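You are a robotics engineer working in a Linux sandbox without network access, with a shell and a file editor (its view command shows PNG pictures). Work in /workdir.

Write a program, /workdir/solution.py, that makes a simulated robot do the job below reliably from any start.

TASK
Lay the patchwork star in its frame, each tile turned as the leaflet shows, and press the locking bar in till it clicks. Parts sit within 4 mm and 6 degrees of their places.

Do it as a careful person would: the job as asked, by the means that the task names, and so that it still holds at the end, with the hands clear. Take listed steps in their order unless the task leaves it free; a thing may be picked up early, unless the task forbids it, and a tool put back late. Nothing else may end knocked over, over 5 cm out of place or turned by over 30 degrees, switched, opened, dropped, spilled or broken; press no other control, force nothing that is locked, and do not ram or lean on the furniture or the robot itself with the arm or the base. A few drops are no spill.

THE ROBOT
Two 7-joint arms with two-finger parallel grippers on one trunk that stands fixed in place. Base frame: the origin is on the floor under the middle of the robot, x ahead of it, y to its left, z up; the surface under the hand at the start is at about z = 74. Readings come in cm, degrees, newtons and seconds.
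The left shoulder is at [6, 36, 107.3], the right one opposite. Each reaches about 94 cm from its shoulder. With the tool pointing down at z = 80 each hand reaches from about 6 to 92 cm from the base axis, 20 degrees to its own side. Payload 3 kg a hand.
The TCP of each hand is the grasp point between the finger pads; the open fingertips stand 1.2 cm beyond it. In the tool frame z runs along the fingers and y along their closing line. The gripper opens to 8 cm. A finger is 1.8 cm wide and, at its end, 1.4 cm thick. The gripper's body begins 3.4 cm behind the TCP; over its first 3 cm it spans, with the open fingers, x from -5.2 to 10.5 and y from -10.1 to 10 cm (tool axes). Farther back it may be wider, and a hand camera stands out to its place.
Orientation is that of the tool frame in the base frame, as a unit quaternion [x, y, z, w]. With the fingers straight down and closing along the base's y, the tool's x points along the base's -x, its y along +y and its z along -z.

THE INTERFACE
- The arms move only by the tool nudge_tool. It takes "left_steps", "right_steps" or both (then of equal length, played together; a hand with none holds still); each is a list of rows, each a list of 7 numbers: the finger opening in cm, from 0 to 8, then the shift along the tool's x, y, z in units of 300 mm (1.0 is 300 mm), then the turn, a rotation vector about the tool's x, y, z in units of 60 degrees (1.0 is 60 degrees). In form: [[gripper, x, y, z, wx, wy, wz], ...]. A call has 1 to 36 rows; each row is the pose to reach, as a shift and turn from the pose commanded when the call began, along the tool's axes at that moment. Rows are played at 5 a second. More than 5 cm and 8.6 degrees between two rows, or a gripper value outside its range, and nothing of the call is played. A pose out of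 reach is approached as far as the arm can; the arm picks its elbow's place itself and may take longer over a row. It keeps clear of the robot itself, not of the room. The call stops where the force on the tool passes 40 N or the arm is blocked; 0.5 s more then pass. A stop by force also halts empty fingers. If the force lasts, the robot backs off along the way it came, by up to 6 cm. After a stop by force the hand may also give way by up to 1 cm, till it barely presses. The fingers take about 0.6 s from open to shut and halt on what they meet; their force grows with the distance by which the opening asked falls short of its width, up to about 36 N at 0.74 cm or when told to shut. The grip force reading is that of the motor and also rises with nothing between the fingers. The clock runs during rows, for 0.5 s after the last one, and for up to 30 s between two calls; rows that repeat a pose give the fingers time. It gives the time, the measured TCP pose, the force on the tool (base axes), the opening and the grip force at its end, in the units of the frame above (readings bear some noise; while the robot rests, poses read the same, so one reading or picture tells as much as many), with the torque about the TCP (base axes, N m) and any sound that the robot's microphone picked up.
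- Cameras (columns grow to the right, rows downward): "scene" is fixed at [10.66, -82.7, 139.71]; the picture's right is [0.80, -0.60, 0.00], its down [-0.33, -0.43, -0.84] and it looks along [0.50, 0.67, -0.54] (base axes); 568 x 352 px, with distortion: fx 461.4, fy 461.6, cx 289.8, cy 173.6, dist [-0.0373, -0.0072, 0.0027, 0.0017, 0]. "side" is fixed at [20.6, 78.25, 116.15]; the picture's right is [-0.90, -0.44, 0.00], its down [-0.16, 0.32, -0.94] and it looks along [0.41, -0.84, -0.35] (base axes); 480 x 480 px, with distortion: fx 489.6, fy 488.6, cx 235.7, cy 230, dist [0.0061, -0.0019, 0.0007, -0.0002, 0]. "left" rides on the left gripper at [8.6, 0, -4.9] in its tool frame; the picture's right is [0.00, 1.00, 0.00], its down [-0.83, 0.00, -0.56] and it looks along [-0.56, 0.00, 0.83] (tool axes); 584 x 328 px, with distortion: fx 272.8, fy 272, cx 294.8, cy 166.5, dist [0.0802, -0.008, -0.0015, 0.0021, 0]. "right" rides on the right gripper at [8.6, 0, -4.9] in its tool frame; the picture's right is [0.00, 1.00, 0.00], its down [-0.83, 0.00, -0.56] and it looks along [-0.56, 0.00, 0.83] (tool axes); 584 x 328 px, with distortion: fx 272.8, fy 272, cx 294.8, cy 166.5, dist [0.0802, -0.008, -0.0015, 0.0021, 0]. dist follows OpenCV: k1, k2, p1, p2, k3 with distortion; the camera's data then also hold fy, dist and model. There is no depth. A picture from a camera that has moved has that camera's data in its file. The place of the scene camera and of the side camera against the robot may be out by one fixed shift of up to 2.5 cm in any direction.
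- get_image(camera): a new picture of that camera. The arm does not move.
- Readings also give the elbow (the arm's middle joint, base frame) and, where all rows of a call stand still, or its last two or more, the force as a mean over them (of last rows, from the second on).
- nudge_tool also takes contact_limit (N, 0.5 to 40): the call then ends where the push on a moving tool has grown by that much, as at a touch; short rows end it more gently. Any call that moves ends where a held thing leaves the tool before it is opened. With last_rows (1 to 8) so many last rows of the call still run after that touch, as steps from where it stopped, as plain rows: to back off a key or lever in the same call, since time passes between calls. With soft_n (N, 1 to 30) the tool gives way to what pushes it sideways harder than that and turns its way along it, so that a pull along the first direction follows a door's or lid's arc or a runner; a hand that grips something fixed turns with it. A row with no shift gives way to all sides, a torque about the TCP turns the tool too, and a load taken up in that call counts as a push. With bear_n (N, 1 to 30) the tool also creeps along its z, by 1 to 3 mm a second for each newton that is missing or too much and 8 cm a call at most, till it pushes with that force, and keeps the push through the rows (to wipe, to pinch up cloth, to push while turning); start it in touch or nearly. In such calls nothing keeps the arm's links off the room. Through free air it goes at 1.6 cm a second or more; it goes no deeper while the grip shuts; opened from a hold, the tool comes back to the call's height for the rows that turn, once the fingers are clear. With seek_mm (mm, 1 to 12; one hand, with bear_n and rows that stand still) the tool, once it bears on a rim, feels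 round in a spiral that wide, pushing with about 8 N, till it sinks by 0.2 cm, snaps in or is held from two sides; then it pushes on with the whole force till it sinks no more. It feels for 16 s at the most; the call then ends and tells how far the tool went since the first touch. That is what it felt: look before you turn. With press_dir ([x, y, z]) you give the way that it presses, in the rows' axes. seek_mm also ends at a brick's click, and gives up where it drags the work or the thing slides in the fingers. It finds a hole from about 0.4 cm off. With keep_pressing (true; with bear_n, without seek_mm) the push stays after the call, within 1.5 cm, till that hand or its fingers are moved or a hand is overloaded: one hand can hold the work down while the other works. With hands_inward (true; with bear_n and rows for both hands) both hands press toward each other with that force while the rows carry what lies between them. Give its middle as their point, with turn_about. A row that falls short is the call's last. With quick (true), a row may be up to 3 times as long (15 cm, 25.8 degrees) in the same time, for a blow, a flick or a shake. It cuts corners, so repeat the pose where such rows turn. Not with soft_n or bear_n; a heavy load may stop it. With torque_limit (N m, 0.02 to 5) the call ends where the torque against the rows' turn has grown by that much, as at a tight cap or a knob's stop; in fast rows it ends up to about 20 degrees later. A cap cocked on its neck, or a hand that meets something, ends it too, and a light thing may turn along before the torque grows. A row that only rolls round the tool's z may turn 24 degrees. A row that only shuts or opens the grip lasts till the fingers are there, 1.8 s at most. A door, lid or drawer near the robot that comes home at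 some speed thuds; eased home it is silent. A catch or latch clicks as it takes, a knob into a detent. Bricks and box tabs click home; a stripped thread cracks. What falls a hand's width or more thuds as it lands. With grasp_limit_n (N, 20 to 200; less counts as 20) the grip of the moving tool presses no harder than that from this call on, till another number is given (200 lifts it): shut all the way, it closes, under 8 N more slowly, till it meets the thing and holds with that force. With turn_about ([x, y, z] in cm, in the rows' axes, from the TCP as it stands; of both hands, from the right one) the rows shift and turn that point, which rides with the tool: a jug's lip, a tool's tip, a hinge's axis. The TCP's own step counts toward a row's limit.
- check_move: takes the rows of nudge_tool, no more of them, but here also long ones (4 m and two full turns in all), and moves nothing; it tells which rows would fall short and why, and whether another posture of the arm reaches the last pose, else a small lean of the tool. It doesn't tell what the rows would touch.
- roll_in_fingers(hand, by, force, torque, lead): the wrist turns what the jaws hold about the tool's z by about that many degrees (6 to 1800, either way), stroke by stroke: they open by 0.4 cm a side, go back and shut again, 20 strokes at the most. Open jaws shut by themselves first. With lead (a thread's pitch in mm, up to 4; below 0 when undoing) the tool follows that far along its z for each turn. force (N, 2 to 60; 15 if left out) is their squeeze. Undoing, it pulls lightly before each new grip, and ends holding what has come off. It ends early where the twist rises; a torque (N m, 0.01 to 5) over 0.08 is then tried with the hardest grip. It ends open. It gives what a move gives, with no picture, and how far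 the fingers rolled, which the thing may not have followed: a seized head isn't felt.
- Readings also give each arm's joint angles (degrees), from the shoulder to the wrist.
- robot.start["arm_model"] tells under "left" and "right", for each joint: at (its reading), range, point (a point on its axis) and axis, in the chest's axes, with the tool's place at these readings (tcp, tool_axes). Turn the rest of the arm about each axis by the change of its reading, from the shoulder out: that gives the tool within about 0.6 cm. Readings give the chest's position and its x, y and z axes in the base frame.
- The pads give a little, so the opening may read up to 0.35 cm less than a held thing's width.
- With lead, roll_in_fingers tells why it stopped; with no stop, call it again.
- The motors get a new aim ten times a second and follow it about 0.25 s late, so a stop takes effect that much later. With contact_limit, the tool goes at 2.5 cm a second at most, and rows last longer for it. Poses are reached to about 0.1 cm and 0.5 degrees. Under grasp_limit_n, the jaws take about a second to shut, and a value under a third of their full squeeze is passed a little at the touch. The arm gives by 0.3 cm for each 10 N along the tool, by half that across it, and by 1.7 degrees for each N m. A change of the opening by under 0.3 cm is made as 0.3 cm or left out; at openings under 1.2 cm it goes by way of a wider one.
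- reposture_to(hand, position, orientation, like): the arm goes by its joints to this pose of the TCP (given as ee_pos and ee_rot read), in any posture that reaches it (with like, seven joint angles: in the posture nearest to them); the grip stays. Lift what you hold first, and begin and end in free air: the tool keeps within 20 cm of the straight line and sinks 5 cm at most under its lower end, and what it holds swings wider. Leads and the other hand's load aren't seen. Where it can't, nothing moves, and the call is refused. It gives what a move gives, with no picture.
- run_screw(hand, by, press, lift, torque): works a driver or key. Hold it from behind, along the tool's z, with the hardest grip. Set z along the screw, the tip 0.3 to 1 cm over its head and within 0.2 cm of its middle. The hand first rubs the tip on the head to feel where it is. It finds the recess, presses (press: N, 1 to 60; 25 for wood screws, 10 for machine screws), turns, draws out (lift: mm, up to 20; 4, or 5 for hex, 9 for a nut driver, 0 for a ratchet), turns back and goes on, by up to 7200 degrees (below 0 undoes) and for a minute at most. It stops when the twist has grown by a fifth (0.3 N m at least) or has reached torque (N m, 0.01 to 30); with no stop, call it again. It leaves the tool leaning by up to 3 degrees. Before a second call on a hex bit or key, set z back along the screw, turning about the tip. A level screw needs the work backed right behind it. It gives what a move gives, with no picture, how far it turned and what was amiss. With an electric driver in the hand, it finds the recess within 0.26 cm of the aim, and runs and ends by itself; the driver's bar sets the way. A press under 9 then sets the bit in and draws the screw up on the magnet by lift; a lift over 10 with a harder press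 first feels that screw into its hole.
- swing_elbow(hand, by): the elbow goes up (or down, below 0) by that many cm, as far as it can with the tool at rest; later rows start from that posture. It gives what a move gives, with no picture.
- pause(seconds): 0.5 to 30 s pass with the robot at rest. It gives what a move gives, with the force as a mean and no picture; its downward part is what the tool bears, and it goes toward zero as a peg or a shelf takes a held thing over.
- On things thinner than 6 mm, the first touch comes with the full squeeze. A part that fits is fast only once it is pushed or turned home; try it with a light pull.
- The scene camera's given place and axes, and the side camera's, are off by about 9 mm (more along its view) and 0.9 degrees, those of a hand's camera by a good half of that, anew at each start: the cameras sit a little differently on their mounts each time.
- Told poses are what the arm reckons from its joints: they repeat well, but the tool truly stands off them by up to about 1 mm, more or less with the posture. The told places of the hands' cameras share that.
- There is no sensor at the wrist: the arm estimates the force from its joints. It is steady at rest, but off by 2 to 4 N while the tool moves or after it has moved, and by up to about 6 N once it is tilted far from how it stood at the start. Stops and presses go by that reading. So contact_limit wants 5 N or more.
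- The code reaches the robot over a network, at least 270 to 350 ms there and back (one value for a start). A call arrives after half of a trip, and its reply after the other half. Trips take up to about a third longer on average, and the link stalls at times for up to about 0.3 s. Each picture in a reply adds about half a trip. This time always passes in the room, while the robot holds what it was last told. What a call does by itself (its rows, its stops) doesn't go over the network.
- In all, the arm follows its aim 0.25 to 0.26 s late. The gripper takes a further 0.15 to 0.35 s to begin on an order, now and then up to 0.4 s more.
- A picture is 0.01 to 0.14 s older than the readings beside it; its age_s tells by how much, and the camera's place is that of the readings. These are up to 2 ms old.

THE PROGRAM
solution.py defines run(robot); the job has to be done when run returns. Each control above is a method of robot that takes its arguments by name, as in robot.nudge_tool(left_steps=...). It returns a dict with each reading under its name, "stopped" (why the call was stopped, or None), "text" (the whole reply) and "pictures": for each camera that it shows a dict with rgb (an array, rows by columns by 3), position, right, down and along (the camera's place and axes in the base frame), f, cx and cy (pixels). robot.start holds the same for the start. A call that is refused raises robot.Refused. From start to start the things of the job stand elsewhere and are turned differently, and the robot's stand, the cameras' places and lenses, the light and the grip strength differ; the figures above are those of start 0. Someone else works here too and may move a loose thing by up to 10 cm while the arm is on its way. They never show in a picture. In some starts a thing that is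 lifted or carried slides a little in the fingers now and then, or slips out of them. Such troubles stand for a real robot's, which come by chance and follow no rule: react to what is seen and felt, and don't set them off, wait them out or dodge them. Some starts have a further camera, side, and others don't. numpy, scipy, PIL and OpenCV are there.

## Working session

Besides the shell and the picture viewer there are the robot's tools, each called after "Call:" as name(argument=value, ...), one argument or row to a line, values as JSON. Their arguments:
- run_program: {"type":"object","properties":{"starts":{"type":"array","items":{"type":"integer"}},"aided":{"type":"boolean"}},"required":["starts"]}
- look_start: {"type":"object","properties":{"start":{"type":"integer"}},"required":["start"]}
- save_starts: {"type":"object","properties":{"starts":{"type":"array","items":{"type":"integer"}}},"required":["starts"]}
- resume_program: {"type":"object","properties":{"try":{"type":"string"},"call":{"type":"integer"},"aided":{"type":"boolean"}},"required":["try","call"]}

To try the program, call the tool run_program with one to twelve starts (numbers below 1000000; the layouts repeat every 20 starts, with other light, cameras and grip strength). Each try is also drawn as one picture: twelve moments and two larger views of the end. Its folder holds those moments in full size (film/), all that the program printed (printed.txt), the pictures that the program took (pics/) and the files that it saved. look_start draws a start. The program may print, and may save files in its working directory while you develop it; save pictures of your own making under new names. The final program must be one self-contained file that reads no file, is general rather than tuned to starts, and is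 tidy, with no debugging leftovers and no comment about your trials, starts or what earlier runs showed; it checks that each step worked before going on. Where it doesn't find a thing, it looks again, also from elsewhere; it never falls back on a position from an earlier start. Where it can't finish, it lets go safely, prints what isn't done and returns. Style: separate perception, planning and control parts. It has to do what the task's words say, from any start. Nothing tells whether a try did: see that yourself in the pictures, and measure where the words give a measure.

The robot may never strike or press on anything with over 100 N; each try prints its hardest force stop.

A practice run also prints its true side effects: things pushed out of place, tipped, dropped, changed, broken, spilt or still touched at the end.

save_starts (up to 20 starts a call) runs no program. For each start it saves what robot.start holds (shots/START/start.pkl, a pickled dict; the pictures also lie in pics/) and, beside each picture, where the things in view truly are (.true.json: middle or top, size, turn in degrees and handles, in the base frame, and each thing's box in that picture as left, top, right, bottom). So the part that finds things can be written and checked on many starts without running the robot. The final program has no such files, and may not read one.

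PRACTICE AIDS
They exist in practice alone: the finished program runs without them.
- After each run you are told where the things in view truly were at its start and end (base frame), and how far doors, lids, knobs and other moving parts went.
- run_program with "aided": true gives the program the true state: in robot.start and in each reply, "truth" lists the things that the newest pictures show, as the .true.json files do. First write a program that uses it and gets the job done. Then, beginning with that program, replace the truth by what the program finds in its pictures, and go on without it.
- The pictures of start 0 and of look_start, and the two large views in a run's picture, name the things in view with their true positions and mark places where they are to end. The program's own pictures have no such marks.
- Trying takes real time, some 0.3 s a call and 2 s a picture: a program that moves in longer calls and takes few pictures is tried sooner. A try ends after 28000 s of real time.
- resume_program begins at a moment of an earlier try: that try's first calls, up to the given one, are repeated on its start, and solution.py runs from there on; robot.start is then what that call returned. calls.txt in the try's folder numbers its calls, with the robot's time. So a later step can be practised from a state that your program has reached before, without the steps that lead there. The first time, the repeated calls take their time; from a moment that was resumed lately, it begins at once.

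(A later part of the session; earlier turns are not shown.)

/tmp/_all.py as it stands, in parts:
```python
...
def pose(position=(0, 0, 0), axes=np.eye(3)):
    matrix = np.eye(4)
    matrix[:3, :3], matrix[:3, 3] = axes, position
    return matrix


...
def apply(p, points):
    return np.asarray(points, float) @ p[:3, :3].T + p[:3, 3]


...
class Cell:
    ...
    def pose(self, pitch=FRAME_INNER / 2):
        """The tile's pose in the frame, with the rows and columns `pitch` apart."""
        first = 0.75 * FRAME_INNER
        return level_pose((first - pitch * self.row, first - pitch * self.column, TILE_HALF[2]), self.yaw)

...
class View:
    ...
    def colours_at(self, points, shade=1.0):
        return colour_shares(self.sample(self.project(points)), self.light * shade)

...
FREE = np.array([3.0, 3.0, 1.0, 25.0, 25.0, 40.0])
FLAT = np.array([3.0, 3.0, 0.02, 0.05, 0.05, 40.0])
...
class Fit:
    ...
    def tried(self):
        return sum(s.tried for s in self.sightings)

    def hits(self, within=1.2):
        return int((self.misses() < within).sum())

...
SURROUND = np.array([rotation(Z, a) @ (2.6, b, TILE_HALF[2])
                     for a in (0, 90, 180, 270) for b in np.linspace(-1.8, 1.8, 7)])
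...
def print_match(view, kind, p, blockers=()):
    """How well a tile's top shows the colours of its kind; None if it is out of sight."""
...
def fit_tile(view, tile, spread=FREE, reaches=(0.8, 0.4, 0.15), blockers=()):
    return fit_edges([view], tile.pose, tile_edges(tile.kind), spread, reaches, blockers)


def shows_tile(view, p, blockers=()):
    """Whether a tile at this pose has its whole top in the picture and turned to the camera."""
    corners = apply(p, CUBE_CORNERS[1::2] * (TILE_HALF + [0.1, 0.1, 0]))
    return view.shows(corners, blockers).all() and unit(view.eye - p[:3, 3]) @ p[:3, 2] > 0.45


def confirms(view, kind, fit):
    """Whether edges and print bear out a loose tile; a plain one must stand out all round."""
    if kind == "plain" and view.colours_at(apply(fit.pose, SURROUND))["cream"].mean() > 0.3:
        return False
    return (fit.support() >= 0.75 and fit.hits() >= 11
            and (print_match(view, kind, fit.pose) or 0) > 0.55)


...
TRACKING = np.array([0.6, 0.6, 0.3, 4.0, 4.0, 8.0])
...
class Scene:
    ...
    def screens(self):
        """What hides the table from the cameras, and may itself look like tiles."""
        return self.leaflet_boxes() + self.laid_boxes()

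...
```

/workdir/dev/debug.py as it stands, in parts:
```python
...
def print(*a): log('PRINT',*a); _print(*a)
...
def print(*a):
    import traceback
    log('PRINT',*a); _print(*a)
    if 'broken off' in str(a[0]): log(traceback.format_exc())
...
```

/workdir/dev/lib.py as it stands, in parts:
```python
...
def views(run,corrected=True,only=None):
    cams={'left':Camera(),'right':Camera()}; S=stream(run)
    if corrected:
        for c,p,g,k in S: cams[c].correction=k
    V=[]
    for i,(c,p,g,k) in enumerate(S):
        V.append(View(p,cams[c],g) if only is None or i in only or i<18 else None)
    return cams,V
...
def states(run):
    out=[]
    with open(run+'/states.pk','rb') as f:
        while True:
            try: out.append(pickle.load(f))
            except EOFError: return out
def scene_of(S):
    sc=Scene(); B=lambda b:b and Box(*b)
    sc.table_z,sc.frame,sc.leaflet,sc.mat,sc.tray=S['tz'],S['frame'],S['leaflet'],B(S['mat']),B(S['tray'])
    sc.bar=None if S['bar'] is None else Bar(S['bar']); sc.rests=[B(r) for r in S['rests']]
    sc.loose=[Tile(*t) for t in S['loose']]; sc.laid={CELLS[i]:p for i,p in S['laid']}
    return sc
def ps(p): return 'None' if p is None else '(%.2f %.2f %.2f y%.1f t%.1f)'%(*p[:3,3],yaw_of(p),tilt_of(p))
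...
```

View /workdir/view/sheet.png

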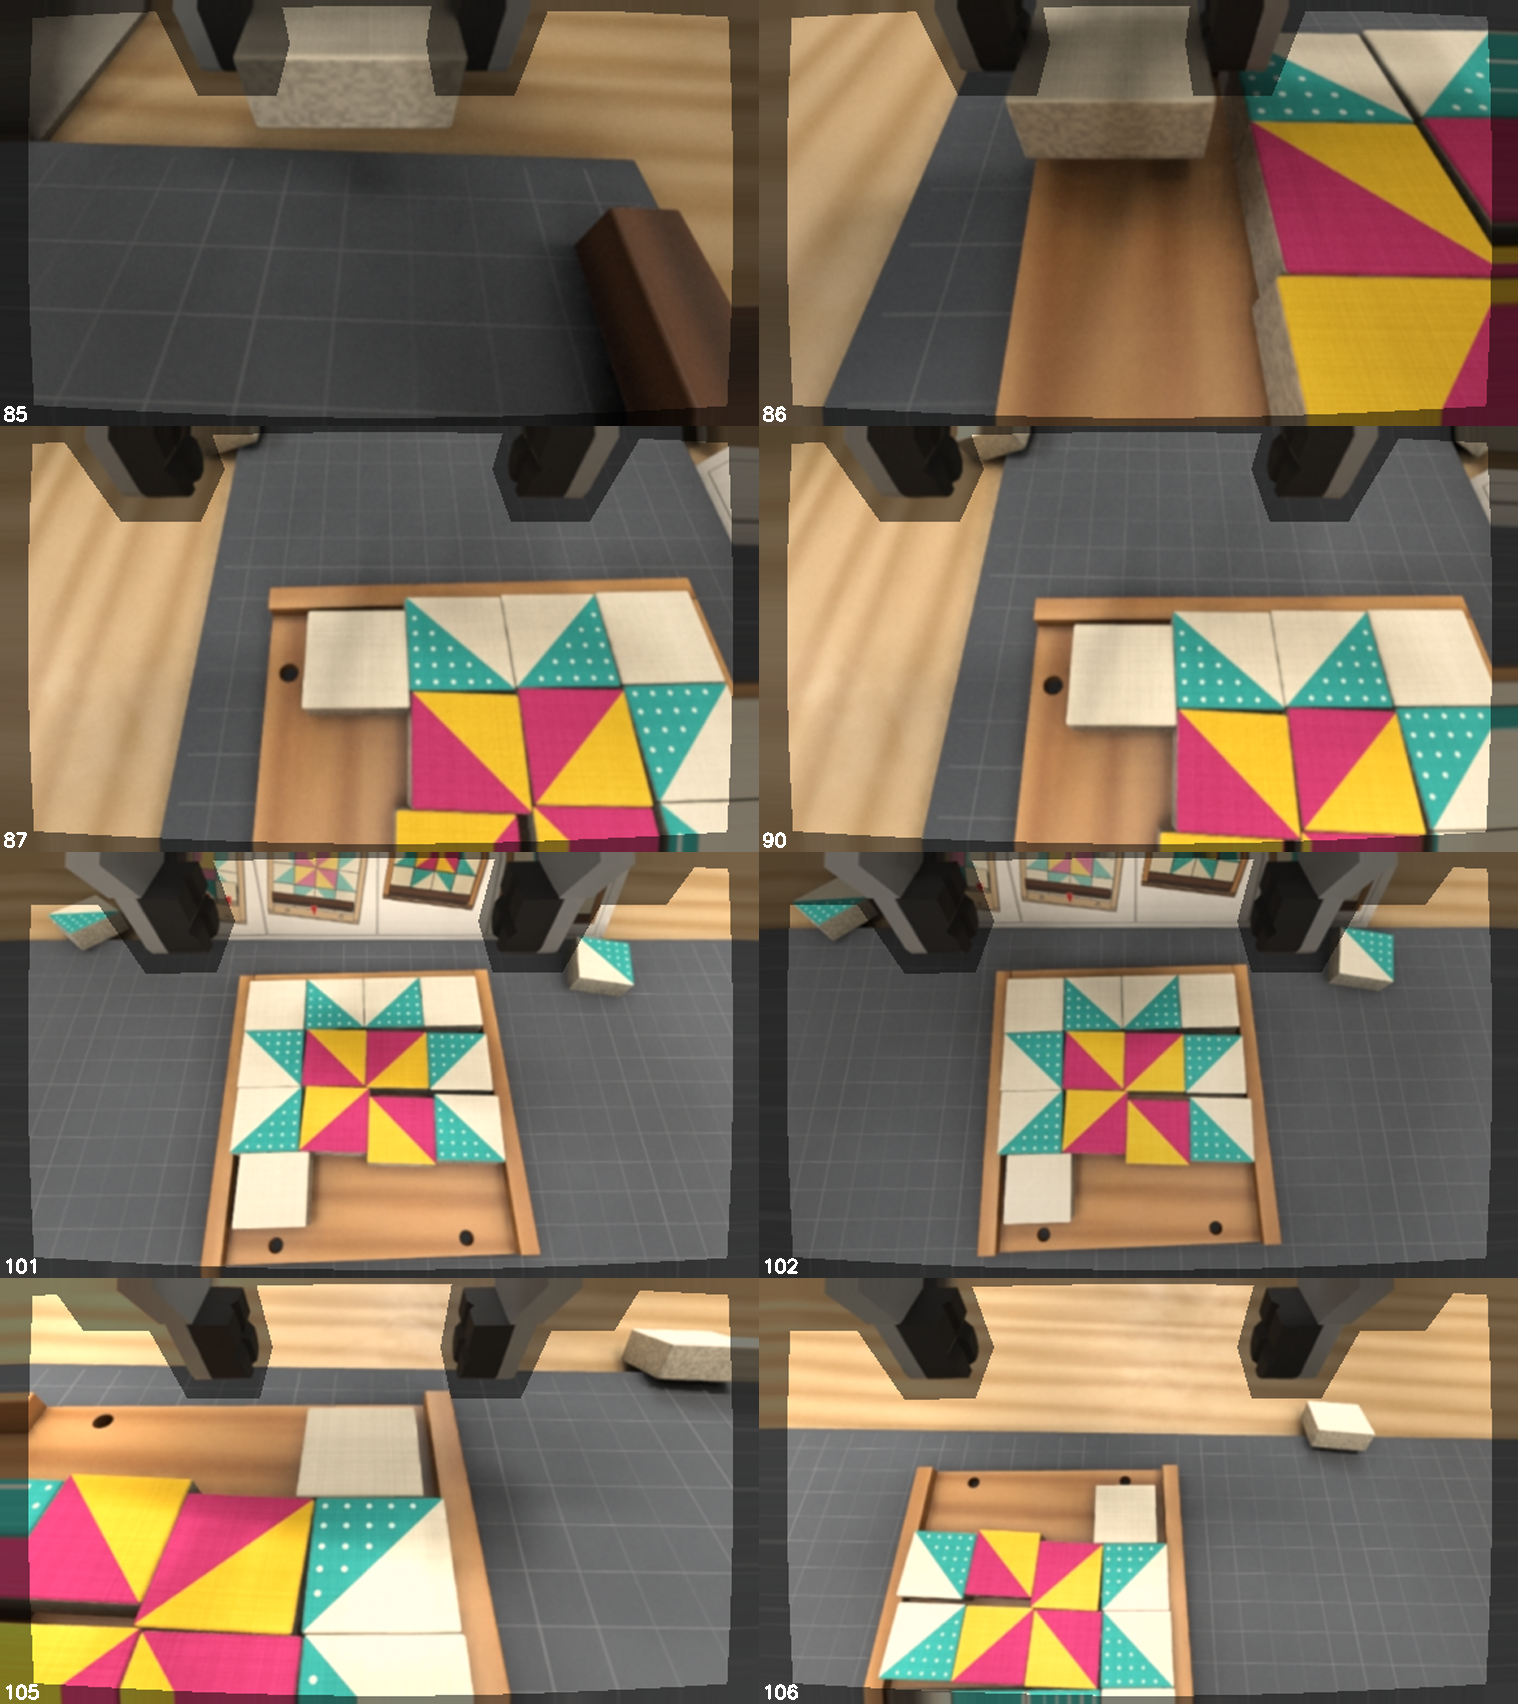

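```bash
cd /workdir; cat dev/src/50_reach.py dev/src/52_tiles_plan.py
```

```text
# =============================================================================
# Planning: reach, routes and views
# =============================================================================
OUTWARD = {"left": 1, "right": -1}
ROW_LENGTH, ROW_TURN = 4.0, 8.0


class Reach:
    """A plain model of one arm: how far it stretches and how far its wrist rolls."""

    def __init__(self, start, side):
        model = start["arm_model"][side]
        chest = pose(start["chest position"], np.array(start["chest axes"]).T)
        joints = apply(chest, model["point"])
        tool = chest @ pose(model["tcp"], np.array(model["tool_axes"]).T)
        wrist = apply(inverse(tool), joints[5])
        self.shoulder = joints[0]
        self.length = np.linalg.norm(joints[3] - joints[0]) + np.linalg.norm(joints[5] - joints[3])
        self.wrist_back, self.wrist_offset = -wrist[2], np.linalg.norm(wrist[:2])
        sense = -np.sign(chest[:3, :3] @ model["axis"][6] @ tool[:3, 2])
        self.rolls = np.sort(sense * np.array(model["range"][6]))

    def posture(self, p):
        """The stretch from shoulder to wrist, and the wrist's roll, for a tool pose."""
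        way = apply(p, -self.wrist_back * Z) - self.shoulder
        outward = unit(way - (way @ p[:3, 2]) * p[:3, 2])
        roll = math.degrees(math.atan2(-outward @ p[:3, 1], -outward @ p[:3, 0]))
        middle = self.rolls.mean()
        return np.linalg.norm(way - self.wrist_offset * outward), middle + wrap(roll - middle)

    def allows(self, p, slack=1.0):
        stretch, roll = self.posture(p)
        return (stretch < self.length - 0.8 * slack
                and self.rolls[0] + 4 * slack < roll < self.rolls[1] - 4 * slack)

    def heading(self, point):
        return bearing(point - self.shoulder)

    def coordinates(self, p):
        """Position, tilt and yaw of a tool pose, with the yaw counted the way the wrist turns."""
        swing = np.cross(-Z, p[:3, 2])
        tilt = unit(swing) * math.degrees(math.atan2(np.linalg.norm(swing), -p[2, 2]))
        yaw = yaw_of(rotation(tilt, -1.0) @ p[:3, :3] @ rotation(Y, 180))
        guess = self.heading(p[:3, 3]) + self.posture(p)[1]
        return np.concatenate([p[:3, 3], tilt, [guess + wrap(yaw - guess)]])

    def line(self, start, goal):
        """Poses from start to goal that keep the wrist within its range."""
        a, b = self.coordinates(start), self.coordinates(goal)
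        count = max(np.linalg.norm((b - a)[:3]) / ROW_LENGTH, np.linalg.norm((b - a)[3:]) / ROW_TURN)
        return [pose(c[:3], rotation(c[3:6], 1.0) @ tool_down(c[:3], c[6])[:3, :3])
                for c in np.linspace(a, b, int(1.05 * count) + 2)[1:]]


def find_route(reach, hand, room, start, goal):
    """A clear way for the hand between two poses: direct, or raised and drawn back."""
    margin = min(0.7, hand.gap(room, start), hand.gap(room, goal)) - 0.1
    for up, back in ((0, 0), (1.5, 0), (4, 0), (1.5, 6), (4, 12), (10, 6), (10, 20)):
        aside = shift(x=-back, z=up)
        stops = [start, aside @ start, aside @ goal, goal] if up else [start, goal]
        path = [p for a, b in zip(stops, stops[1:]) for p in reach.line(a, b)]
        halfway = [blend(a, b, 0.5) for a, b in zip([start] + path, path)]
        if (all(reach.allows(p, 0.0) for p in path)
                and all(hand.gap(room, p) >= margin for p in path + halfway)):
            return path
    return None


def viewing_pose(target, distance, yaw, lean):
    """The tool pose whose camera has the target in the part of its picture free of fingers."""
    tool = tool_down((0, 0, 0), yaw, lean)
    spot = apply(tool @ CAMERA_MOUNT, distance * unit(Z - 0.08 * Y))
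    return shift(*(np.asarray(target) - spot)) @ tool


def viewing_poses(reach, room, target, distance, yaws, leans):
    """Those of the views of a target that are within reach and clear of the room."""
    hand = Solids(hand_boxes(WIDE_OPEN))
    poses = (viewing_pose(target, distance, yaw, lean) for yaw in yaws for lean in leans)
    return (p for p in poses if reach.allows(p) and hand.gap(room, p) > 1.5)


# =============================================================================
# Planning: taking, laying and setting aside tiles
# =============================================================================
HOVER = 4.5            # the hand looks from this far before it grips
TILE_GRIP_DEPTH = 1.35
RELEASE_OPENING = TILE_SIZE + 0.6
LAY_PITCH = 4.43       # a little closer than the cells, which leaves room for the last tile and the bar
LAY_SHORT = 2.1        # a tile is set down this far before its cell, so the far finger has room
LAY_ASIDE = 0.6        # it comes down this far from its left neighbour, then slides up to it
CARRY_CLEARANCE = 0.9
LEAST_GAP = 0.15
DRAG_LENGTH = 5.0
LEANS = (0, 8, -8, 16, -16, 25, -25, 34)


def fingertip_drop(tool):
    """How far the lowest corner of the fingertips lies under the TCP."""
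    return -FINGERTIP * tool[2, 2] + FINGER_WIDTH / 2 * abs(tool[2, 0])


def top_grip(top_z, depth, yaw, lean):
    """The tool's pose, in a thing's axes, with the fingertips `depth` under its top."""
    tool = tool_down((0, 0, 0), yaw, lean)
    return shift(z=top_z - depth + fingertip_drop(tool)) @ tool


@dataclass
class Laying:
    """The tool's poses for putting a held tile down before its cell and pushing it home."""
    above: np.ndarray
    lowering: list
    pusher: np.ndarray


def pusher_pose(frame, tool, tile_place, direction):
    """Shut fingers, turned about like the tool, that touch a tile in the frame to push it along a direction."""
    local = squared(inverse(frame) @ tool, 1, direction)
    local[:3, 3] = tile_place - (TILE_HALF[0] + FINGER_THICKNESS) * direction
    local[2, 3] = TILE_HEIGHT - 1.1 + fingertip_drop(local)
    return frame @ local


def along_frame(frame, x=0.0, y=0.0, z=0.0):
    return shift(*(frame[:3, :3] @ (x, y, z)))


def plan_laying(scene, room, reach, cell, held, tighter=0.0):
    """How a tile that sits at `held` in the tool goes into its cell; None if it can't as it is held.

    The last tile of a row shoves the others together, so as to clear the wall, the more the tighter.
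    """
    frame, seat = scene.frame, cell.pose(LAY_PITCH)
    slide_height, shove = (FRAME_WALL + 0.25, 0.08 + tighter) if cell.column == 3 else (0.35, 0.0)
    for quarter in (0, 90, 180, 270) if cell.kind == "plain" else (0,):
        down = frame @ shift(-LAY_SHORT, shove, 0.03) @ seat @ turn(Z, quarter) @ inverse(held)
        if abs(down[:3, 1] @ frame[:3, 0]) < math.cos(math.radians(5)):
            continue
        above = along_frame(frame, y=-LAY_ASIDE, z=TILE_HEIGHT + CARRY_CLEARANCE) @ down
        pusher = pusher_pose(frame, down, seat[:3, 3], X)
        behind = along_frame(frame, x=-LAY_SHORT - 0.6) @ pusher
        if (all(reach.allows(p) for p in (above, down, pusher))
                and Solids(hand_boxes(RELEASE_OPENING)).gap(room, down) > 0.1
                and Solids(hand_boxes(0)).gap(room, behind) > LEAST_GAP):
            beside = shift(z=slide_height) @ down
            return Laying(above, [along_frame(frame, y=-LAY_ASIDE) @ beside, beside, down], pusher)
    return None


@dataclass
class Pick:
    """One way for one arm to grip a tile or the bar."""
    side: str
    thing: object
    grip: np.ndarray       # the tool's pose in the thing's axes
    opening: float = WIDE_OPEN
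    cost: float = 0.0

    @property
    def tool(self):
        return self.thing.pose @ self.grip

    @property
    def hover(self):
        return self.tool @ shift(z=-HOVER)

    def assess(self, room, reach):
        """Choose the opening and rate the grip; False if the hand doesn't get there."""
        if not (reach.allows(self.tool) and reach.allows(self.hover)):
            return False
        width = 2 * abs(self.grip[:3, 1]) @ self.thing.half
        for play in (1.3, 0.7):
            self.opening = min(width + play, WIDE_OPEN)
            hand = Solids(hand_boxes(self.opening))
            gap = hand.gap(room, self.tool)
            if gap > LEAST_GAP and all(hand.gap(room, self.tool @ shift(z=-k)) > LEAST_GAP for k in (1.5, HOVER)):
                lean = math.degrees(math.acos(min(abs(self.grip[:3, 2]).max(), 1.0)))
                self.cost = 3 * max(0.4 - gap, 0) + (1.3 - play) + lean / 25 + (180 - tilt_of(self.tool)) / 50
                return True
        return False


def flush_grips(depth=TILE_GRIP_DEPTH):
    return [top_grip(TILE_HALF[2], depth, yaw, lean) for lean in LEANS for yaw in (0, 90, 180, 270)]


def makeshift_grips(tile):
    """Shallow, upright or askew grips, good enough to move a tile to a better place."""
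    levelled = inverse(tile.pose) @ level_pose(tile.pose[:3, 3], yaw_of(tile.pose))
    yield from ((grip, 0.0) for grip in flush_grips())
    yield from ((grip, 1.0) for grip in flush_grips(0.7))
    for twist in (0, 12, -12, 24, -24):
        for depth in (TILE_GRIP_DEPTH, 0.8):
            yield from ((levelled @ turn(Z, twist) @ grip, 2.0 + abs(twist) / 8 + TILE_GRIP_DEPTH - depth)
                        for grip in flush_grips(depth))


def laying_grips(scene, reaches, cell, tile):
    """The arms and grips with which a tile can be laid straight into a cell."""
    room = scene.room(without=tile)
    return [(side, grip) for side, reach in reaches.items() for grip in flush_grips()
            if plan_laying(scene, room, reach, cell, inverse(grip))]


def direct_picks(scene, reaches, cell, tiles):
    picks = []
    usual = laying_grips(scene, reaches, cell, None)
    for tile in tiles:
        room = scene.room(without=tile)
        options = laying_grips(scene, reaches, cell, tile) if is_near_frame(scene, tile) else usual
        picks += [pick for pick in (Pick(side, tile, grip) for side, grip in options)
                  if pick.assess(room, reaches[pick.side])]
    return picks


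def makeshift_picks(scene, reaches, tiles):
    picks = []
    for tile, (side, reach) in itertools.product(tiles, reaches.items()):
        room, found = scene.room(without=tile), []
        for grip, drawback in makeshift_grips(tile):
            if len(found) >= 6:
                break
            pick = Pick(side, tile, grip)
            if pick.assess(room, reach):
                pick.cost += 10.0 + drawback
                found.append(pick)
        picks += found
    return picks


def is_near_frame(scene, tile):
    x, y, _ = apply(inverse(scene.frame), tile.pose[:3, 3])
    return FRAME_NEAR - 8.0 < x < FRAME_OUTER and abs(y) < FRAME_OUTER + 1.0


def tiles_in_the_way(scene, cell):
    """Loose tiles in the frame, on it, or where the fingers work at a cell."""
    x, y, _ = cell.pose()[:3, 3]
    zones = Solids([Box.spanning((FRAME_NEAR, FRAME_INNER), (-FRAME_INNER, FRAME_INNER), (0, 6)),
                    Box.spanning((x - 8.2, x), (y - 2.5, y + 2.5), (0.2, 6))])
    return [tile for tile in scene.loose if zones.gap(Solids([tile.box()]), scene.frame) < 0.1]


def neighbours_of(scene, tiles):
    """The loose tiles that may keep the hand from the given ones."""
    return [other for other in scene.loose if other not in tiles
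            and any(np.linalg.norm((other.pose - tile.pose)[:3, 3]) < 8.0 for tile in tiles)]


def resting_places(scene, room, near, use_frame):
    """Free level spots round the frame, the nearest first."""
    disc = Solids([Box(np.eye(4), np.array([3.2, 3.2, 0.5]))])
    spots = []
    for x, y in itertools.product(np.arange(-22.0, 10.0, 1.5), np.arange(-33.0, 33.5, 1.5)):
        point = apply(scene.frame, (x, y, 0))
        ground = scene.ground(point, 3.3)
        in_front = x < 0 and abs(y) < FRAME_OUTER + 4 and x > FRAME_NEAR - 9
        if ground is not None and (use_frame or not (in_front or ground > scene.frame[2, 3] - 0.1)):
            spots.append(np.array([*point[:2], ground + TILE_HALF[2]]))
    spots.sort(key=lambda spot: np.linalg.norm(spot - near))
    return (spot for spot in spots if disc.gap(room, shift(*spot) @ shift(z=0.6)) > 0.9)


def plan_setting_aside(scene, reaches, side, tool, held, kind, cell):
    """Tool poses that put a held tile on a free spot; given a cell, first those from where it can go there."""
    room, reach = scene.room(), reaches[side]
    hand = Solids(hand_boxes(2 * abs(held[1, :3]) @ TILE_HALF + 1.0))
    now = tool @ held
    level = level_pose(now[:3, 3], yaw_of(now))
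    attitudes = [blend(level, now, share)[:3, :3] for share in (0.0, 0.5, 1.0)]
    for onward in ([laying_grips(scene, reaches, cell, None)] if cell else []) + [[]]:
        for spot in resting_places(scene, room, now[:3, 3], use_frame=bool(onward)):
            for axes, turned in itertools.product(attitudes, sorted(range(-150, 181, 30), key=abs)):
                height = abs(axes[2]) @ TILE_HALF - TILE_HALF[2] + 0.05
                down = pose(spot + height * Z, rotation(Z, turned) @ axes) @ inverse(held)
                if not (reach.allows(down, 2.0) and hand.gap(room, down) > LEAST_GAP):
                    continue
                tile = Tile(kind, level_pose(spot, yaw_of(now) + turned))
                if not onward or any(is_easy(Pick(other, tile, grip), room, reaches[other])
                                     for other, grip in onward):
                    yield down
                    break


def is_easy(pick, room, reach):
    return reach.allows(pick.tool, 3.0) and pick.assess(room, reach) and pick.cost < 1.5


@dataclass
class Drag:
    """Shut fingers on a thing's top, and the way along which they draw it."""
    side: str
    thing: object
    tool: np.ndarray
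    way: np.ndarray


def open_ways(room, thing, preferred):
    """Level ways along which a thing can slide, those that end in the open first."""
    lifted = shift(z=0.3) @ thing.pose
    body = Solids([Box(lifted, thing.half - 0.15)])
    level = abs(thing.pose[2, :3]) < 0.7
    elbow_room = Solids([Box(lifted, thing.half - 0.15 + 2.2 * level)])
    ways = [DRAG_LENGTH * rotation(Z, preferred + turned) @ X for turned in (0, 45, -45, 90, -90, 135, -135, 180)]
    free = [way for way in ways if all(body.gap(room, shift(*(k * way))) > 0 for k in (0.3, 0.6, 1.0))]
    return sorted(free, key=lambda way: elbow_room.gap(room, shift(*way)) < 0) or ways[:1]


def plan_drags(scene, reaches, things, earlier):
    """Ways to draw one of the things towards the robot; another way for each earlier drag from its place."""
    def repeats(thing):
        return sum(separation(p, thing.pose)[0] < 1.5 for p in earlier)

    hand = Solids(hand_boxes(0.0))
    for thing in sorted(things, key=lambda thing: thing.pose[0, 3] + 2 * repeats(thing)):
        room = scene.room(without=thing)
        top = thing.pose[:3, 3] + Z * (thing.half / np.maximum(abs(thing.pose[2, :3]), 1e-6)).min()
        away = 0 if top[0] < 42 else 180
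        ways = open_ways(room, thing, away + yaw_of(scene.frame))
        way = ways[repeats(thing) % len(ways)]
        sides = sorted(reaches, key=lambda side: np.linalg.norm(top - reaches[side].shoulder))
        for lean, side, yaw in itertools.product((0, -15, -30, -45), sides, (0, 180, 90, -90)):
            outward = rotation(Z, reaches[side].heading(top))
            tool = pose(top, rotation(outward @ Y, lean) @ tool_down(top, bearing(-way) + yaw)[:3, :3])
            tips = np.concatenate([box.moved(tool).corners() for box in finger_boxes(0.0)])
            lowest = tips[tips[:, 2] < tips[:, 2].min() + 0.1].mean(0)
            tool = shift(*(top - lowest)) @ tool
            stops = (tool, shift(*way) @ tool)
            if all(reaches[side].allows(p) and hand.gap(room, shift(z=0.5) @ p) > 0 for p in stops):
                yield Drag(side, thing, tool, way)


def is_home(cell, p):
    """Whether a tile, at this pose in the frame, is far enough into its cell."""
    x, y, _ = (p - cell.pose())[:3, 3]
    return -0.25 < x < 0.5 and abs(y) < 0.6 and abs(wrap(yaw_of(p) - cell.yaw, 90)) < 4.0
```

```bash
cd /workdir; cat dev/src/54_bar_plan.py dev/src/76_bar_fitter.py
```

```text
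# =============================================================================
# Planning: taking the bar, passing it from hand to hand, and fitting it
# =============================================================================
BAR_GRIP_DEPTH = 0.4   # the bar ends level with the tiles, so the fingers can hold it by its top alone
END_GRIP = 7.75        # between a peg and the bar's end
BAR_OPENING = 3.4


def bar_grip(along, depth, roll=0, lean=0, camera_outward=True):
    """The tool's pose in the bar's axes, coming at the face that is rolled so far from the top."""
    height = BAR_HALF[2] if roll % 180 == 0 else BAR_HALF[1]
    yaw = 180 if (along > 0) == camera_outward else 0
    return turn(X, roll) @ shift(x=along) @ top_grip(height, depth, yaw, lean)


def peg_offsets(scene):
    """How far the right and the left peg are from being home, in the frame's axes."""
    pegs = apply(inverse(scene.frame) @ scene.bar.pose, [(x, 0, -BAR_HALF[2]) for x in (-PEG_X, PEG_X)])
    return pegs[np.argsort(pegs[:, 1])] - [(HOLE_X, y, 0) for y in (-PEG_X, PEG_X)]


def is_in_slot(scene):
    """Whether the bar stands with both pegs in or at their holes."""
    return (abs(peg_offsets(scene)) < (0.55, 0.55, PEG_LENGTH + 0.45)).all()


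def high_pegs(scene):
    """The places along the frame's edge of the pegs that have not sunk into their holes."""
    return [y for y, offset in zip((-PEG_X, PEG_X), peg_offsets(scene)) if offset[2] > 0.4]


def holds_by_top(held):
    return held[2, 2] < -0.99 and held[2, 3] > FINGERTIP + BAR_HALF[2] - BAR_GRIP_DEPTH - 0.25


def plan_fitting(frame, reach, held):
    """The tool's pose that seats a bar held at `held`; None if the arm doesn't get there."""
    tools = [seat @ inverse(held) for seat in bar_seats(frame)]
    return min((tool for tool in tools if reach.allows(tool, 3.0)),
               key=lambda tool: abs(reach.posture(tool)[1]), default=None)


def fitting_grips(offsets):
    """Grips by the top, from which the camera has the nearer end in sight."""
    return [bar_grip(along, BAR_GRIP_DEPTH) for along in offsets]


def upright_picks(scene, reaches):
    """Ways to take the bar by its top as it stands."""
    if tilt_of(scene.bar.pose) > 12:
        return []
    room = scene.room(without=scene.bar)
    for along in (1.5, 4.5, 7.0):
        picks = [Pick(side, scene.bar, grip) for side, reach in reaches.items()
                 for grip in fitting_grips((along, -along))
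                 if plan_fitting(scene.frame, reach, inverse(grip)) is not None]
        picks = [pick for pick in picks if pick.assess(room, reaches[pick.side])]
        if picks:
            break
    return picks


def passing_picks(scene, reaches):
    """Ways to take the bar towards one end, so that the other hand can then take it by its top."""
    bar, room, picks = scene.bar, scene.room(without=scene.bar), []
    roll = max((0, 90, 180, 270), key=lambda angle: (bar.pose @ turn(X, angle))[2, 2])
    face = bar.pose @ turn(X, roll)
    askew = math.degrees(math.atan2(face[2, 1], face[2, 2]))
    options = itertools.product(reaches.items(), (END_GRIP, -END_GRIP, 4.2, -4.2), (1.2, 0.8, 0.55), (0.0, 0.6, 1.0),
                                ((-14, True), (0, True), (30, False), (15, True)))
    for (side, reach), along, depth, righted, (lean, camera_outward) in options:
        pick = Pick(side, bar, turn(X, -righted * askew) @ bar_grip(along, depth, roll, lean, camera_outward))
        if pick.assess(room, reach):
            flush = bar_grip(along, depth, roll, lean, camera_outward)
            pick.cost += (10.0 + 3 * (1.2 - depth) + righted * abs(askew) / 20 + (END_GRIP - abs(along)) / 2
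                          - min(grip_beside(flush)[1], 2.5))
            picks.append(pick)
    return picks


def grip_beside(first):
    """The fitting grip for a second hand while a first one has its grip, and the room between the hands."""
    hand = Solids(hand_boxes(BAR_OPENING))
    holder = Solids([box.moved(first) for box in hand_boxes(BAR_OPENING)])
    for grip in fitting_grips(-np.sign(first[0, 3]) * np.array([1.5, 3.0, 4.5, 6.0, 7.5])):
        gap = min(hand.gap(holder, grip @ shift(z=-back)) for back in (0, HOVER))
        if gap > 1.0:
            break
    return grip, gap - (abs(grip[0, 3]) - 1.5) / 2


def strain(reach, tool, outward):
    """How awkward a tool pose is: the fingers had best point down, ahead or to the other side."""
    pointing, roll = tool[:3, 2], reach.posture(tool)[1]
    return (max(pointing[2] + 0.7, 0) + 3 * max(pointing[2], 0) + 2 * max(-pointing[0], 0)
            + 3 * max(outward * pointing[1], 0) + max(abs(roll) - 100, 0) / 60)


def plan_handovers(scene, reaches, giver, taker, held, grip):
    """Poses of the bar at which both hands have it, the easiest first."""
    room, hand, options = scene.room(), Solids(hand_boxes(BAR_OPENING)), []
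    for yaw, roll in itertools.product(range(0, 360, 30), range(0, 360, 15)):
        for aside, height in itertools.product((20, 8), (8, 12, 17)):
            place = apply(scene.frame, (-6, aside * OUTWARD[giver], height))
            p = pose(place, rotation(Z, yaw) @ rotation(X, roll))
            tools = {giver: p @ inverse(held), taker: p @ grip}
            cost = sum(strain(reaches[side], tool, OUTWARD[side]) for side, tool in tools.items())
            if cost < 3.5 and all(reaches[side].allows(tool, 3.0) and hand.gap(room, tool) > 1.5
                                  for side, tool in tools.items()):
                options.append((cost + height / 10 - aside / 40, p))
                break
    return [p for _, p in sorted(options, key=lambda option: option[0])]


def plan_press(frame, reach, along):
    """Shut fingers on the bar when it is home, one of them standing on it and neither over the tiles."""
    place = apply(frame, (HOLE_X + 0.5 - FINGER_THICKNESS, along, 2 * BAR_HALF[2] + FINGERTIP))
    tools = [tool_down(place, yaw_of(frame) + yaw) for yaw in (90, -90)]
    return min(tools, key=lambda tool: abs(reach.posture(tool)[1]))


def plan_bar_rests(scene, reach, tool, held):
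    """Tool poses that lay a held bar on a free level spot, the nearest first."""
    room, hand = scene.room(), Solids(hand_boxes(BAR_OPENING))
    now = tool @ held
    level = squared(now, 1 + int(abs(now[2, 2]) > abs(now[2, 1])), Z)
    height = (level[:3, 3] - Bar(level).box().corners())[:, 2].max()
    surround = Solids([Box(np.eye(4), BAR_HALF + 3.0 * (abs(level[2, :3]) < 0.5))])
    for spot in resting_places(scene, room, now[:3, 3], use_frame=False):
        p = pose(spot + (height - TILE_HALF[2]) * Z, level[:3, :3])
        down = p @ inverse(held)
        if surround.gap(room, shift(z=0.3) @ p) > 0 and reach.allows(down, 2.0) and hand.gap(room, down) > 0:
            yield down


# =============================================================================
# Control: fitting the locking bar
# =============================================================================
BAR_SQUEEZE = 0.6
BAR_TRACKING = np.array([0.2, 0.2, 0.005, 0.02, 0.02, 0.5])
FRAME_AT_HOLE = np.array([0.3, 0.3, 0.02, 0.05, 0.05, 0.08])
FEELING_FORCE, FEELING_WIDTH_MM = 7.0, 6
PEGS_SUNK = PEG_LENGTH - 0.03   # the bar's height over its seat below which the pegs are in their holes
PRESSES = ((0.0, 25.0), (0.0, 38.0), (PEG_X, 38.0), (-PEG_X, 38.0), (0.0, 55.0))   # where on the bar, how hard
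MOST_BAR_MOVES = 24
ARM_GIVE = 0.03        # cm for each newton


class BarFitter:
    def __init__(self, workplace):
        self.place, self.scene = workplace, workplace.scene
        self.clicked = False
        self.rubs = self.presses = 0

    def lock(self):
        """Fit the bar and press it home; tells whether it clicked and sits in its place."""
        for attempt in range(MOST_BAR_MOVES):
            try:
                self.find()
                seated = is_in_slot(self.scene) and not high_pegs(self.scene)
                if seated and (self.clicked or self.presses >= 2):
                    return self.clicked
                if seated:
                    self.press()
                elif is_in_slot(self.scene) and self.rubs < 2:
                    self.rub(high_pegs(self.scene)[0])
                else:
                    self.clicked, self.rubs, self.presses = False, 0, 0
                    self.fit(*self.take())
            except Setback as setback:
                print(f"the locking bar: {setback}")
                if isinstance(setback, Lost) or attempt % 4 == 3:
                    self.place.search()
        return False

    def find(self):
        """Look at the bar from near, from both sides and from above."""
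        scene, place = self.scene, self.place
        if scene.bar is None:
            raise Lost("it was not in sight")
        middle, axis = scene.bar.pose[:3, 3], scene.bar.pose[:3, 0]
        arm = place.use_nearer(middle)
        heading = arm.reach.heading(middle)
        along = heading + wrap(bearing(axis) - heading, 180)
        views = [place.look_at(arm, middle, distance, leans, along + across + np.array([0, 25, -25, 45, -45]))
                 for across, distance, leans in ((-90, 17, (-8, 5)), (0, 21, (25, 10, -10)), (90, 17, (-8, 5)))]
        views = [view for view in views if view is not None]
        if len(views) < 2 or not scene.find_bar(views, *window(middle, 24.0)):
            raise Lost("it was not where it had been seen")
        if separation(scene.bar.pose, bar_seats(scene.frame)[0])[0] < 3.0:
            place.confirm_frame(arm, views)

    def take(self):
        """Get the bar into a hand by its top; gives that arm and the bar's pose in its tool."""
        scene, reaches = self.scene, self.place.reaches
        picks = upright_picks(scene, reaches) + passing_picks(scene, reaches)
        if not picks and is_in_slot(scene):
            raise Setback("it stands too low in its slot to be gripped")
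        if not picks:
            self.place.drag([scene.bar])
            raise Setback("it had to be drawn into the open first")
        pick = self.place.approach(sorted(picks, key=lambda p: p.cost + 20 * self.place.tries.count(p)))
        arm = self.place.arms[pick.side]
        held = self.grip(arm, pick)
        lift = max(scene.floor_z + 4.0 - scene.bar.pose[2, 3], 2.0)
        scene.bar = None
        arm.rise(lift)
        self.check_hold(arm, held)
        return (arm, held) if holds_by_top(held) else self.hand_over(arm, held)

    def grip(self, arm, pick):
        scene, view = self.scene, arm.look()
        fit = fit_bar([view], scene.bar.pose, BAR_TRACKING, (0.3, 0.12), scene.bar_screens())
        if not confirms_bar(view, fit):
            raise Setback("it was not under the hand")
        scene.bar.pose = fit.pose
        arm.fly([pick.hover], opening=pick.opening)
        arm.follow([pick.tool], pace=0.4, contact_limit=TOUCH)
        if separation(arm.aim, pick.tool)[0] < 0.3:
            arm.set_jaws(BAR_SQUEEZE)
            if self.is_holding(arm):
                return between_fingers(inverse(arm.aim) @ fit.pose)
        arm.set_jaws(pick.opening)
        arm.fly([pick.hover], pace=1.0)
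        raise Setback("the fingers didn't get hold of it")

    @staticmethod
    def is_holding(arm):
        return arm.opening == BAR_SQUEEZE and BAR_SQUEEZE + 0.5 < arm.gap < 2.1

    def check_hold(self, arm, held):
        if not self.is_holding(arm):
            self.let_go(arm, held)
            raise Setback("it slipped out of the fingers")

    def let_go(self, arm, held):
        bar = arm.aim @ held
        place = (*bar[:2, 3], min(bar[2, 3], self.scene.tile_top_z))
        self.scene.bar = Bar(level_pose(place, bearing(bar[:3, 0])))
        arm.set_jaws(BAR_OPENING)
        arm.rise(3.5)

    def carry(self, arm, held, goal):
        arrived = self.place.travel(arm, goal, load=Bar(held).boxes(), pace=CARRYING_PACE)
        self.check_hold(arm, held)
        return arrived

    def put_down(self, arm, held):
        """Lay the bar on a free spot, to take it anew from there."""
        for down in itertools.islice(plan_bar_rests(self.scene, arm.reach, arm.aim, held), 6):
            if self.carry(arm, held, shift(z=3.0) @ down):
                break
        arm.follow([shift(z=self.scene.table_z - arm.aim[2, 3]) @ arm.aim], pace=0.5, contact_limit=TOUCH)
        self.let_go(arm, held)

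    def hand_over(self, giver, held):
        """Present the bar to the other hand, which takes it by its top."""
        scene, place = self.scene, self.place
        taker = place.arms[place.other(giver.side)]
        grip = grip_beside(inverse(held))[0]
        for p in plan_handovers(scene, place.reaches, giver.side, taker.side, held, grip)[:8]:
            hindrance = taker.hindrance(taker.reach.line(taker.aim, p @ grip))
            if (hindrance and "other arm" not in hindrance) or not self.carry(giver, held, p @ inverse(held)):
                continue
            if self.take_over(taker, giver, held, grip):
                giver.set_jaws(BAR_OPENING)
                giver.fly([giver.aim @ shift(z=-5)], pace=1.0)
                place.park(giver.side, scene.room(more=self.boxes(taker, inverse(grip))))
                self.check_hold(taker, inverse(grip))
                return taker, inverse(grip)
            place.park(taker.side, scene.room(more=self.boxes(giver, held)))
            self.check_hold(giver, held)
        self.put_down(giver, held)
        raise Setback("the hands didn't meet")

    @staticmethod
    def boxes(arm, held):
        """A hand and the bar in it, where they are now."""
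        return [box.moved(arm.aim) for box in hand_boxes(arm.gap) + Bar(held).boxes()]

    def take_over(self, taker, giver, held, grip):
        """Grip the bar that the other hand presents; tells whether that worked."""
        p, room = giver.measured @ held, self.scene.room(more=self.boxes(giver, held))
        hover = p @ grip @ shift(z=-HOVER)
        if not (self.place.travel(taker, hover @ shift(z=-4), BAR_OPENING, room=room)
                and taker.can_follow([hover, p @ grip]) and taker.fly([hover])):
            return False
        view = taker.look()
        fit = fit_presented_bar(view, p, [box.moved(giver.aim) for box in hand_boxes(giver.gap)])
        if not confirms_bar(view, fit):
            return False
        tool = fit.pose @ grip
        taker.fly([tool @ shift(z=-2)])
        if taker.follow([tool], pace=0.4, contact_limit=TOUCH):
            taker.set_jaws(BAR_SQUEEZE)
        if not self.is_holding(taker):
            taker.set_jaws(BAR_OPENING)
            taker.fly([hover], pace=1.0)
        return self.is_holding(taker)

    def fit(self, arm, held):
        """Stand the held bar in the frame with its pegs in their holes."""
        scene, just_found = self.scene, False
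        for attempt in range(4):
            down = plan_fitting(scene.frame, arm.reach, held)
            if down is None or not self.carry(arm, held, along_frame(scene.frame, x=-2.3, z=2.0) @ down):
                break
            view = arm.look()
            held = measure_held_bar(view, held)
            view.hide(Box(view.tool @ held, BAR_HALF), 0.1)
            if scene.track_frame([view], FRAME_AT_HOLE) or just_found:
                down = plan_fitting(scene.frame, arm.reach, held)
                if down is not None and self.insert(arm, held, down, PEGS_SUNK + 0.06 * attempt):
                    self.let_go(arm, held)
                    return
            just_found = self.place.find_frame(arm, Bar(held).boxes())
        self.put_down(arm, held)
        raise Setback("the pegs didn't find their holes")

    def insert(self, arm, held, down, sunk):
        """Set the pegs on their holes, and feel round unless they sink in; if they stay out, raise the bar."""
        arm.fly([shift(z=2.0) @ down, shift(z=PEG_LENGTH + 0.5) @ down], pace=1.0)
        for feeling in ({}, {"seek_mm": FEELING_WIDTH_MM}):
            self.check_hold(arm, held)
            arm.bear(FEELING_FORCE, **feeling)
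            if arm.measured[2, 3] - down[2, 3] < sunk:
                return True
        arm.rise(2.0)
        return False

    @contextlib.contextmanager
    def fingers_over(self, along):
        """Bring shut fingers over a place of the bar in its slot; then raise them, and note a click."""
        arm = self.place.use_nearer(self.scene.bar.pose[:3, 3])
        tool = plan_press(self.scene.frame, arm.reach, along)
        if not self.place.travel(arm, shift(z=2.5) @ tool, 0.0):
            raise Setback("the hand didn't get over it")
        arm.sounds.clear()
        yield arm, tool
        arm.rise(tool[2, 3] + 3.0 - arm.aim[2, 3])
        self.clicked |= any(word in sound for sound in arm.sounds for word in ("snap", "click"))

    def rub(self, along):
        """Work a peg that stands on the rim of its hole into it."""
        self.rubs += 1
        with self.fingers_over(along) as (arm, tool):
            arm.follow([shift(z=PEG_LENGTH + 0.6) @ tool], pace=0.5)
            arm.bear(FEELING_FORCE, seek_mm=FEELING_WIDTH_MM)

    def press(self):
        """Press on the bar, harder each time, till it clicks."""
        self.presses += 1
        for along, force in PRESSES:
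            with self.fingers_over(along) as (arm, tool):
                arm.follow([shift(z=0.6) @ tool], pace=0.5, rest=0)
                arm.follow([shift(z=-ARM_GIVE * force) @ tool], pace=0.15, rest=3)
            if self.clicked:
                return
```

```bash
cd /workdir; grep -h "^measure_held ->" runs/02[0-3]_*/log.txt | awk '{gsub(/[\[\]]/," "); print}' | python3 -c "
import sys
n=0
for l in sys.stdin:
    w=l.split()
    if w[2]=='None': print('none'); continue
    a=list(map(float,w[2:5])); i=w.index('was'); b=list(map(float,w[i+1:i+4])); n+=1
    if abs(a[2]-b[2])>0.3 or abs(a[0]-b[0])>0.45: print(a,b,w[6:9])
print(n)"
```

```text
[-0.11, 0.01, 1.38] [-0.06, 0.0, 0.75] ['0.', '0.', '-1.']
[-0.11, 0.0, 1.38] [-0.06, 0.0, 0.75] ['0.01', '0.01', '-1.']
none
[0.04, 0.07, 1.1] [0.0, 0.0, 0.75] ['-0.27', '0.', '-0.96']
none
none
[-0.24, -0.01, 1.31] [-0.12, 0.0, 0.75] ['-0.05', '0.', '-1.']
[-0.13, -0.0, 1.3] [-0.06, 0.0, 0.75] ['0.02', '-0.01', '-1.']
[-0.14, 0.03, 1.1] [-0.02, 0.0, 0.75] ['0.02', '0.', '-1.']
[0.2, 0.07, 1.13] [0.08, 0.05, 0.74] ['-0.39', '-0.01', '-0.92']
[-0.32, 0.27, 1.1] [0.0, -0.0, 0.75] ['-0.02', '0.01', '-1.']
[0.17, 0.03, 0.59] [-0.32, 0.27, 1.1] ['-0.', '-0.01', '-1.']
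none
none
[-0.01, 0.01, 1.3] [-0.01, 0.0, 0.75] ['0.04', '-0.', '-1.']
[0.08, -0.01, 1.27] [0.03, 0.0, 0.75] ['0.05', '0.', '-1.']
[-0.02, -0.0, 1.13] [0.0, 0.0, 0.75] ['-0.22', '-0.', '-0.98']
[-0.12, 0.01, 0.81] [-0.02, -0.0, 1.13] ['0.05', '-0.', '-1.']
[-0.17, 0.02, 1.43] [-0.05, 0.0, 0.75] ['-0.', '0.01', '-1.']
[0.05, 0.02, 1.35] [0.09, 0.0, 0.86] ['-0.11', '0.', '-0.99']
[-0.64, 0.01, 1.31] [-0.49, 0.0, 0.92] ['0.45', '0.01', '-0.89']
none
none
[-0.12, 0.02, 1.14] [0.0, 0.0, 0.75] ['-0.24', '-0.01', '-0.97']
[-0.47, 0.16, 1.21] [0.0, 0.0, 0.75] ['-0.02', '0.', '-1.']
[-0.0, -0.02, 0.76] [-0.47, 0.16, 1.21] ['0.', '0.', '-1.']
[0.04, 0.01, 1.67] [-0.0, 0.01, 0.65] ['-0.02', '0.01', '-1.']
[0.53, 0.03, 1.74] [0.66, 0.0, 1.42] ['-0.57', '0.15', '-0.81']
[0.05, 0.01, 1.09] [0.03, 0.0, 0.75] ['-0.', '0.', '-1.']
[-0.41, 0.06, 1.34] [-0.59, 0.0, 0.87] ['0.84', '-0.', '-0.54']
[-0.01, 0.01, 1.08] [-0.13, 0.0, 0.72] ['-0.25', '-0.', '-0.97']
[-0.04, 0.0, 1.05] [-0.0, 0.0, 0.7] ['0.07', '0.', '-1.']
[0.01, 0.03, 1.06] [0.01, 0.0, 0.75] ['0.06', '-0.01', '-1.']
[-0.08, 0.01, 1.27] [-0.08, 0.01, 0.53] ['-0.01', '-0.', '-1.']
1357
```

```bash
cd /workdir; cat > dev/t52.py <<'E'
exec(open('/workdir/dev/lib.py').read())
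run='/workdir/runs/023_start63'
cams,V=views(run,only=[105,108,111])
S={n:s for n,w,s in states(run)}
for n,i in ((518,105),(528,108),(538,111)):
    sc=scene_of(S[n]); v=V[i]
    t=[t for t in sc.loose if t.kind=='plain' and abs(t.pose[0,3]-60.5)<1][0]
    print(ps(t.pose), shows_tile(v,t.pose,sc.screens()))
    for sp in (FLAT,TRACKING,FREE):
        for reaches in ((0.8,0.4,0.15),(0.3,0.15)):
            f=fit_tile(v,t,sp,reaches); print('  ',reaches,ps(f.pose),f.hits(),f.tried(),print_match(v,'plain',f.pose),v.colours_at(apply(f.pose,SURROUND))['cream'].mean(),confirms(v,'plain',f))
E
python3 dev/t52.py
```

```text
(60.56 7.61 76.65 y1.2 t0.0) False
   (0.8, 0.4, 0.15) (60.47 7.63 76.63 y1.3 t0.0) 16 16 1.0 0.0 True
   (0.3, 0.15) (60.48 7.63 76.63 y1.6 t0.0) 16 16 1.0 0.0 True
   (0.8, 0.4, 0.15) (60.36 7.63 76.53 y1.1 t1.8) 16 16 1.0 0.0 True
   (0.3, 0.15) (60.36 7.63 76.53 y1.0 t1.8) 16 16 1.0 0.0 True
   (0.8, 0.4, 0.15) (60.35 7.63 76.52 y1.0 t1.8) 16 16 1.0 0.0 True
   (0.3, 0.15) (60.36 7.63 76.53 y1.1 t1.8) 16 16 1.0 0.0 True
(60.53 7.64 76.64 y1.2 t0.0) False
   (0.8, 0.4, 0.15) (60.60 7.63 76.61 y1.4 t0.0) 16 16 1.0 0.0045558074 True
   (0.3, 0.15) (60.59 7.63 76.61 y1.3 t0.0) 16 16 1.0 0.0044885236 True
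   (0.8, 0.4, 0.15) (60.64 7.63 76.56 y1.2 t0.1) 16 16 1.0 0.005121734 True
   (0.3, 0.15) (60.63 7.63 76.56 y1.2 t0.1) 16 16 1.0 0.0051198998 True
   (0.8, 0.4, 0.15) (60.64 7.63 76.56 y1.2 t0.1) 16 16 1.0 0.005121734 True
   (0.3, 0.15) (60.63 7.63 76.56 y1.2 t0.1) 16 16 1.0 0.0051347464 True
(60.57 7.63 76.65 y1.2 t0.0) False
   (0.8, 0.4, 0.15) (60.54 7.65 76.60 y1.1 t0.0) 16 16 1.0 0.020427065 True
   (0.3, 0.15) (60.54 7.65 76.60 y1.1 t0.0) 16 16 1.0 0.02030926 True
   (0.8, 0.4, 0.15) (60.50 7.65 76.52 y1.1 t0.4) 16 16 1.0 0.03666601 True
   (0.3, 0.15) (60.50 7.65 76.53 y1.1 t0.4) 16 16 1.0 0.033183735 True
   (0.8, 0.4, 0.15) (60.50 7.65 76.52 y1.1 t0.4) 16 16 1.0 0.036109347 True
   (0.3, 0.15) (60.50 7.65 76.53 y1.1 t0.4) 16 16 1.0 0.032620985 True
```

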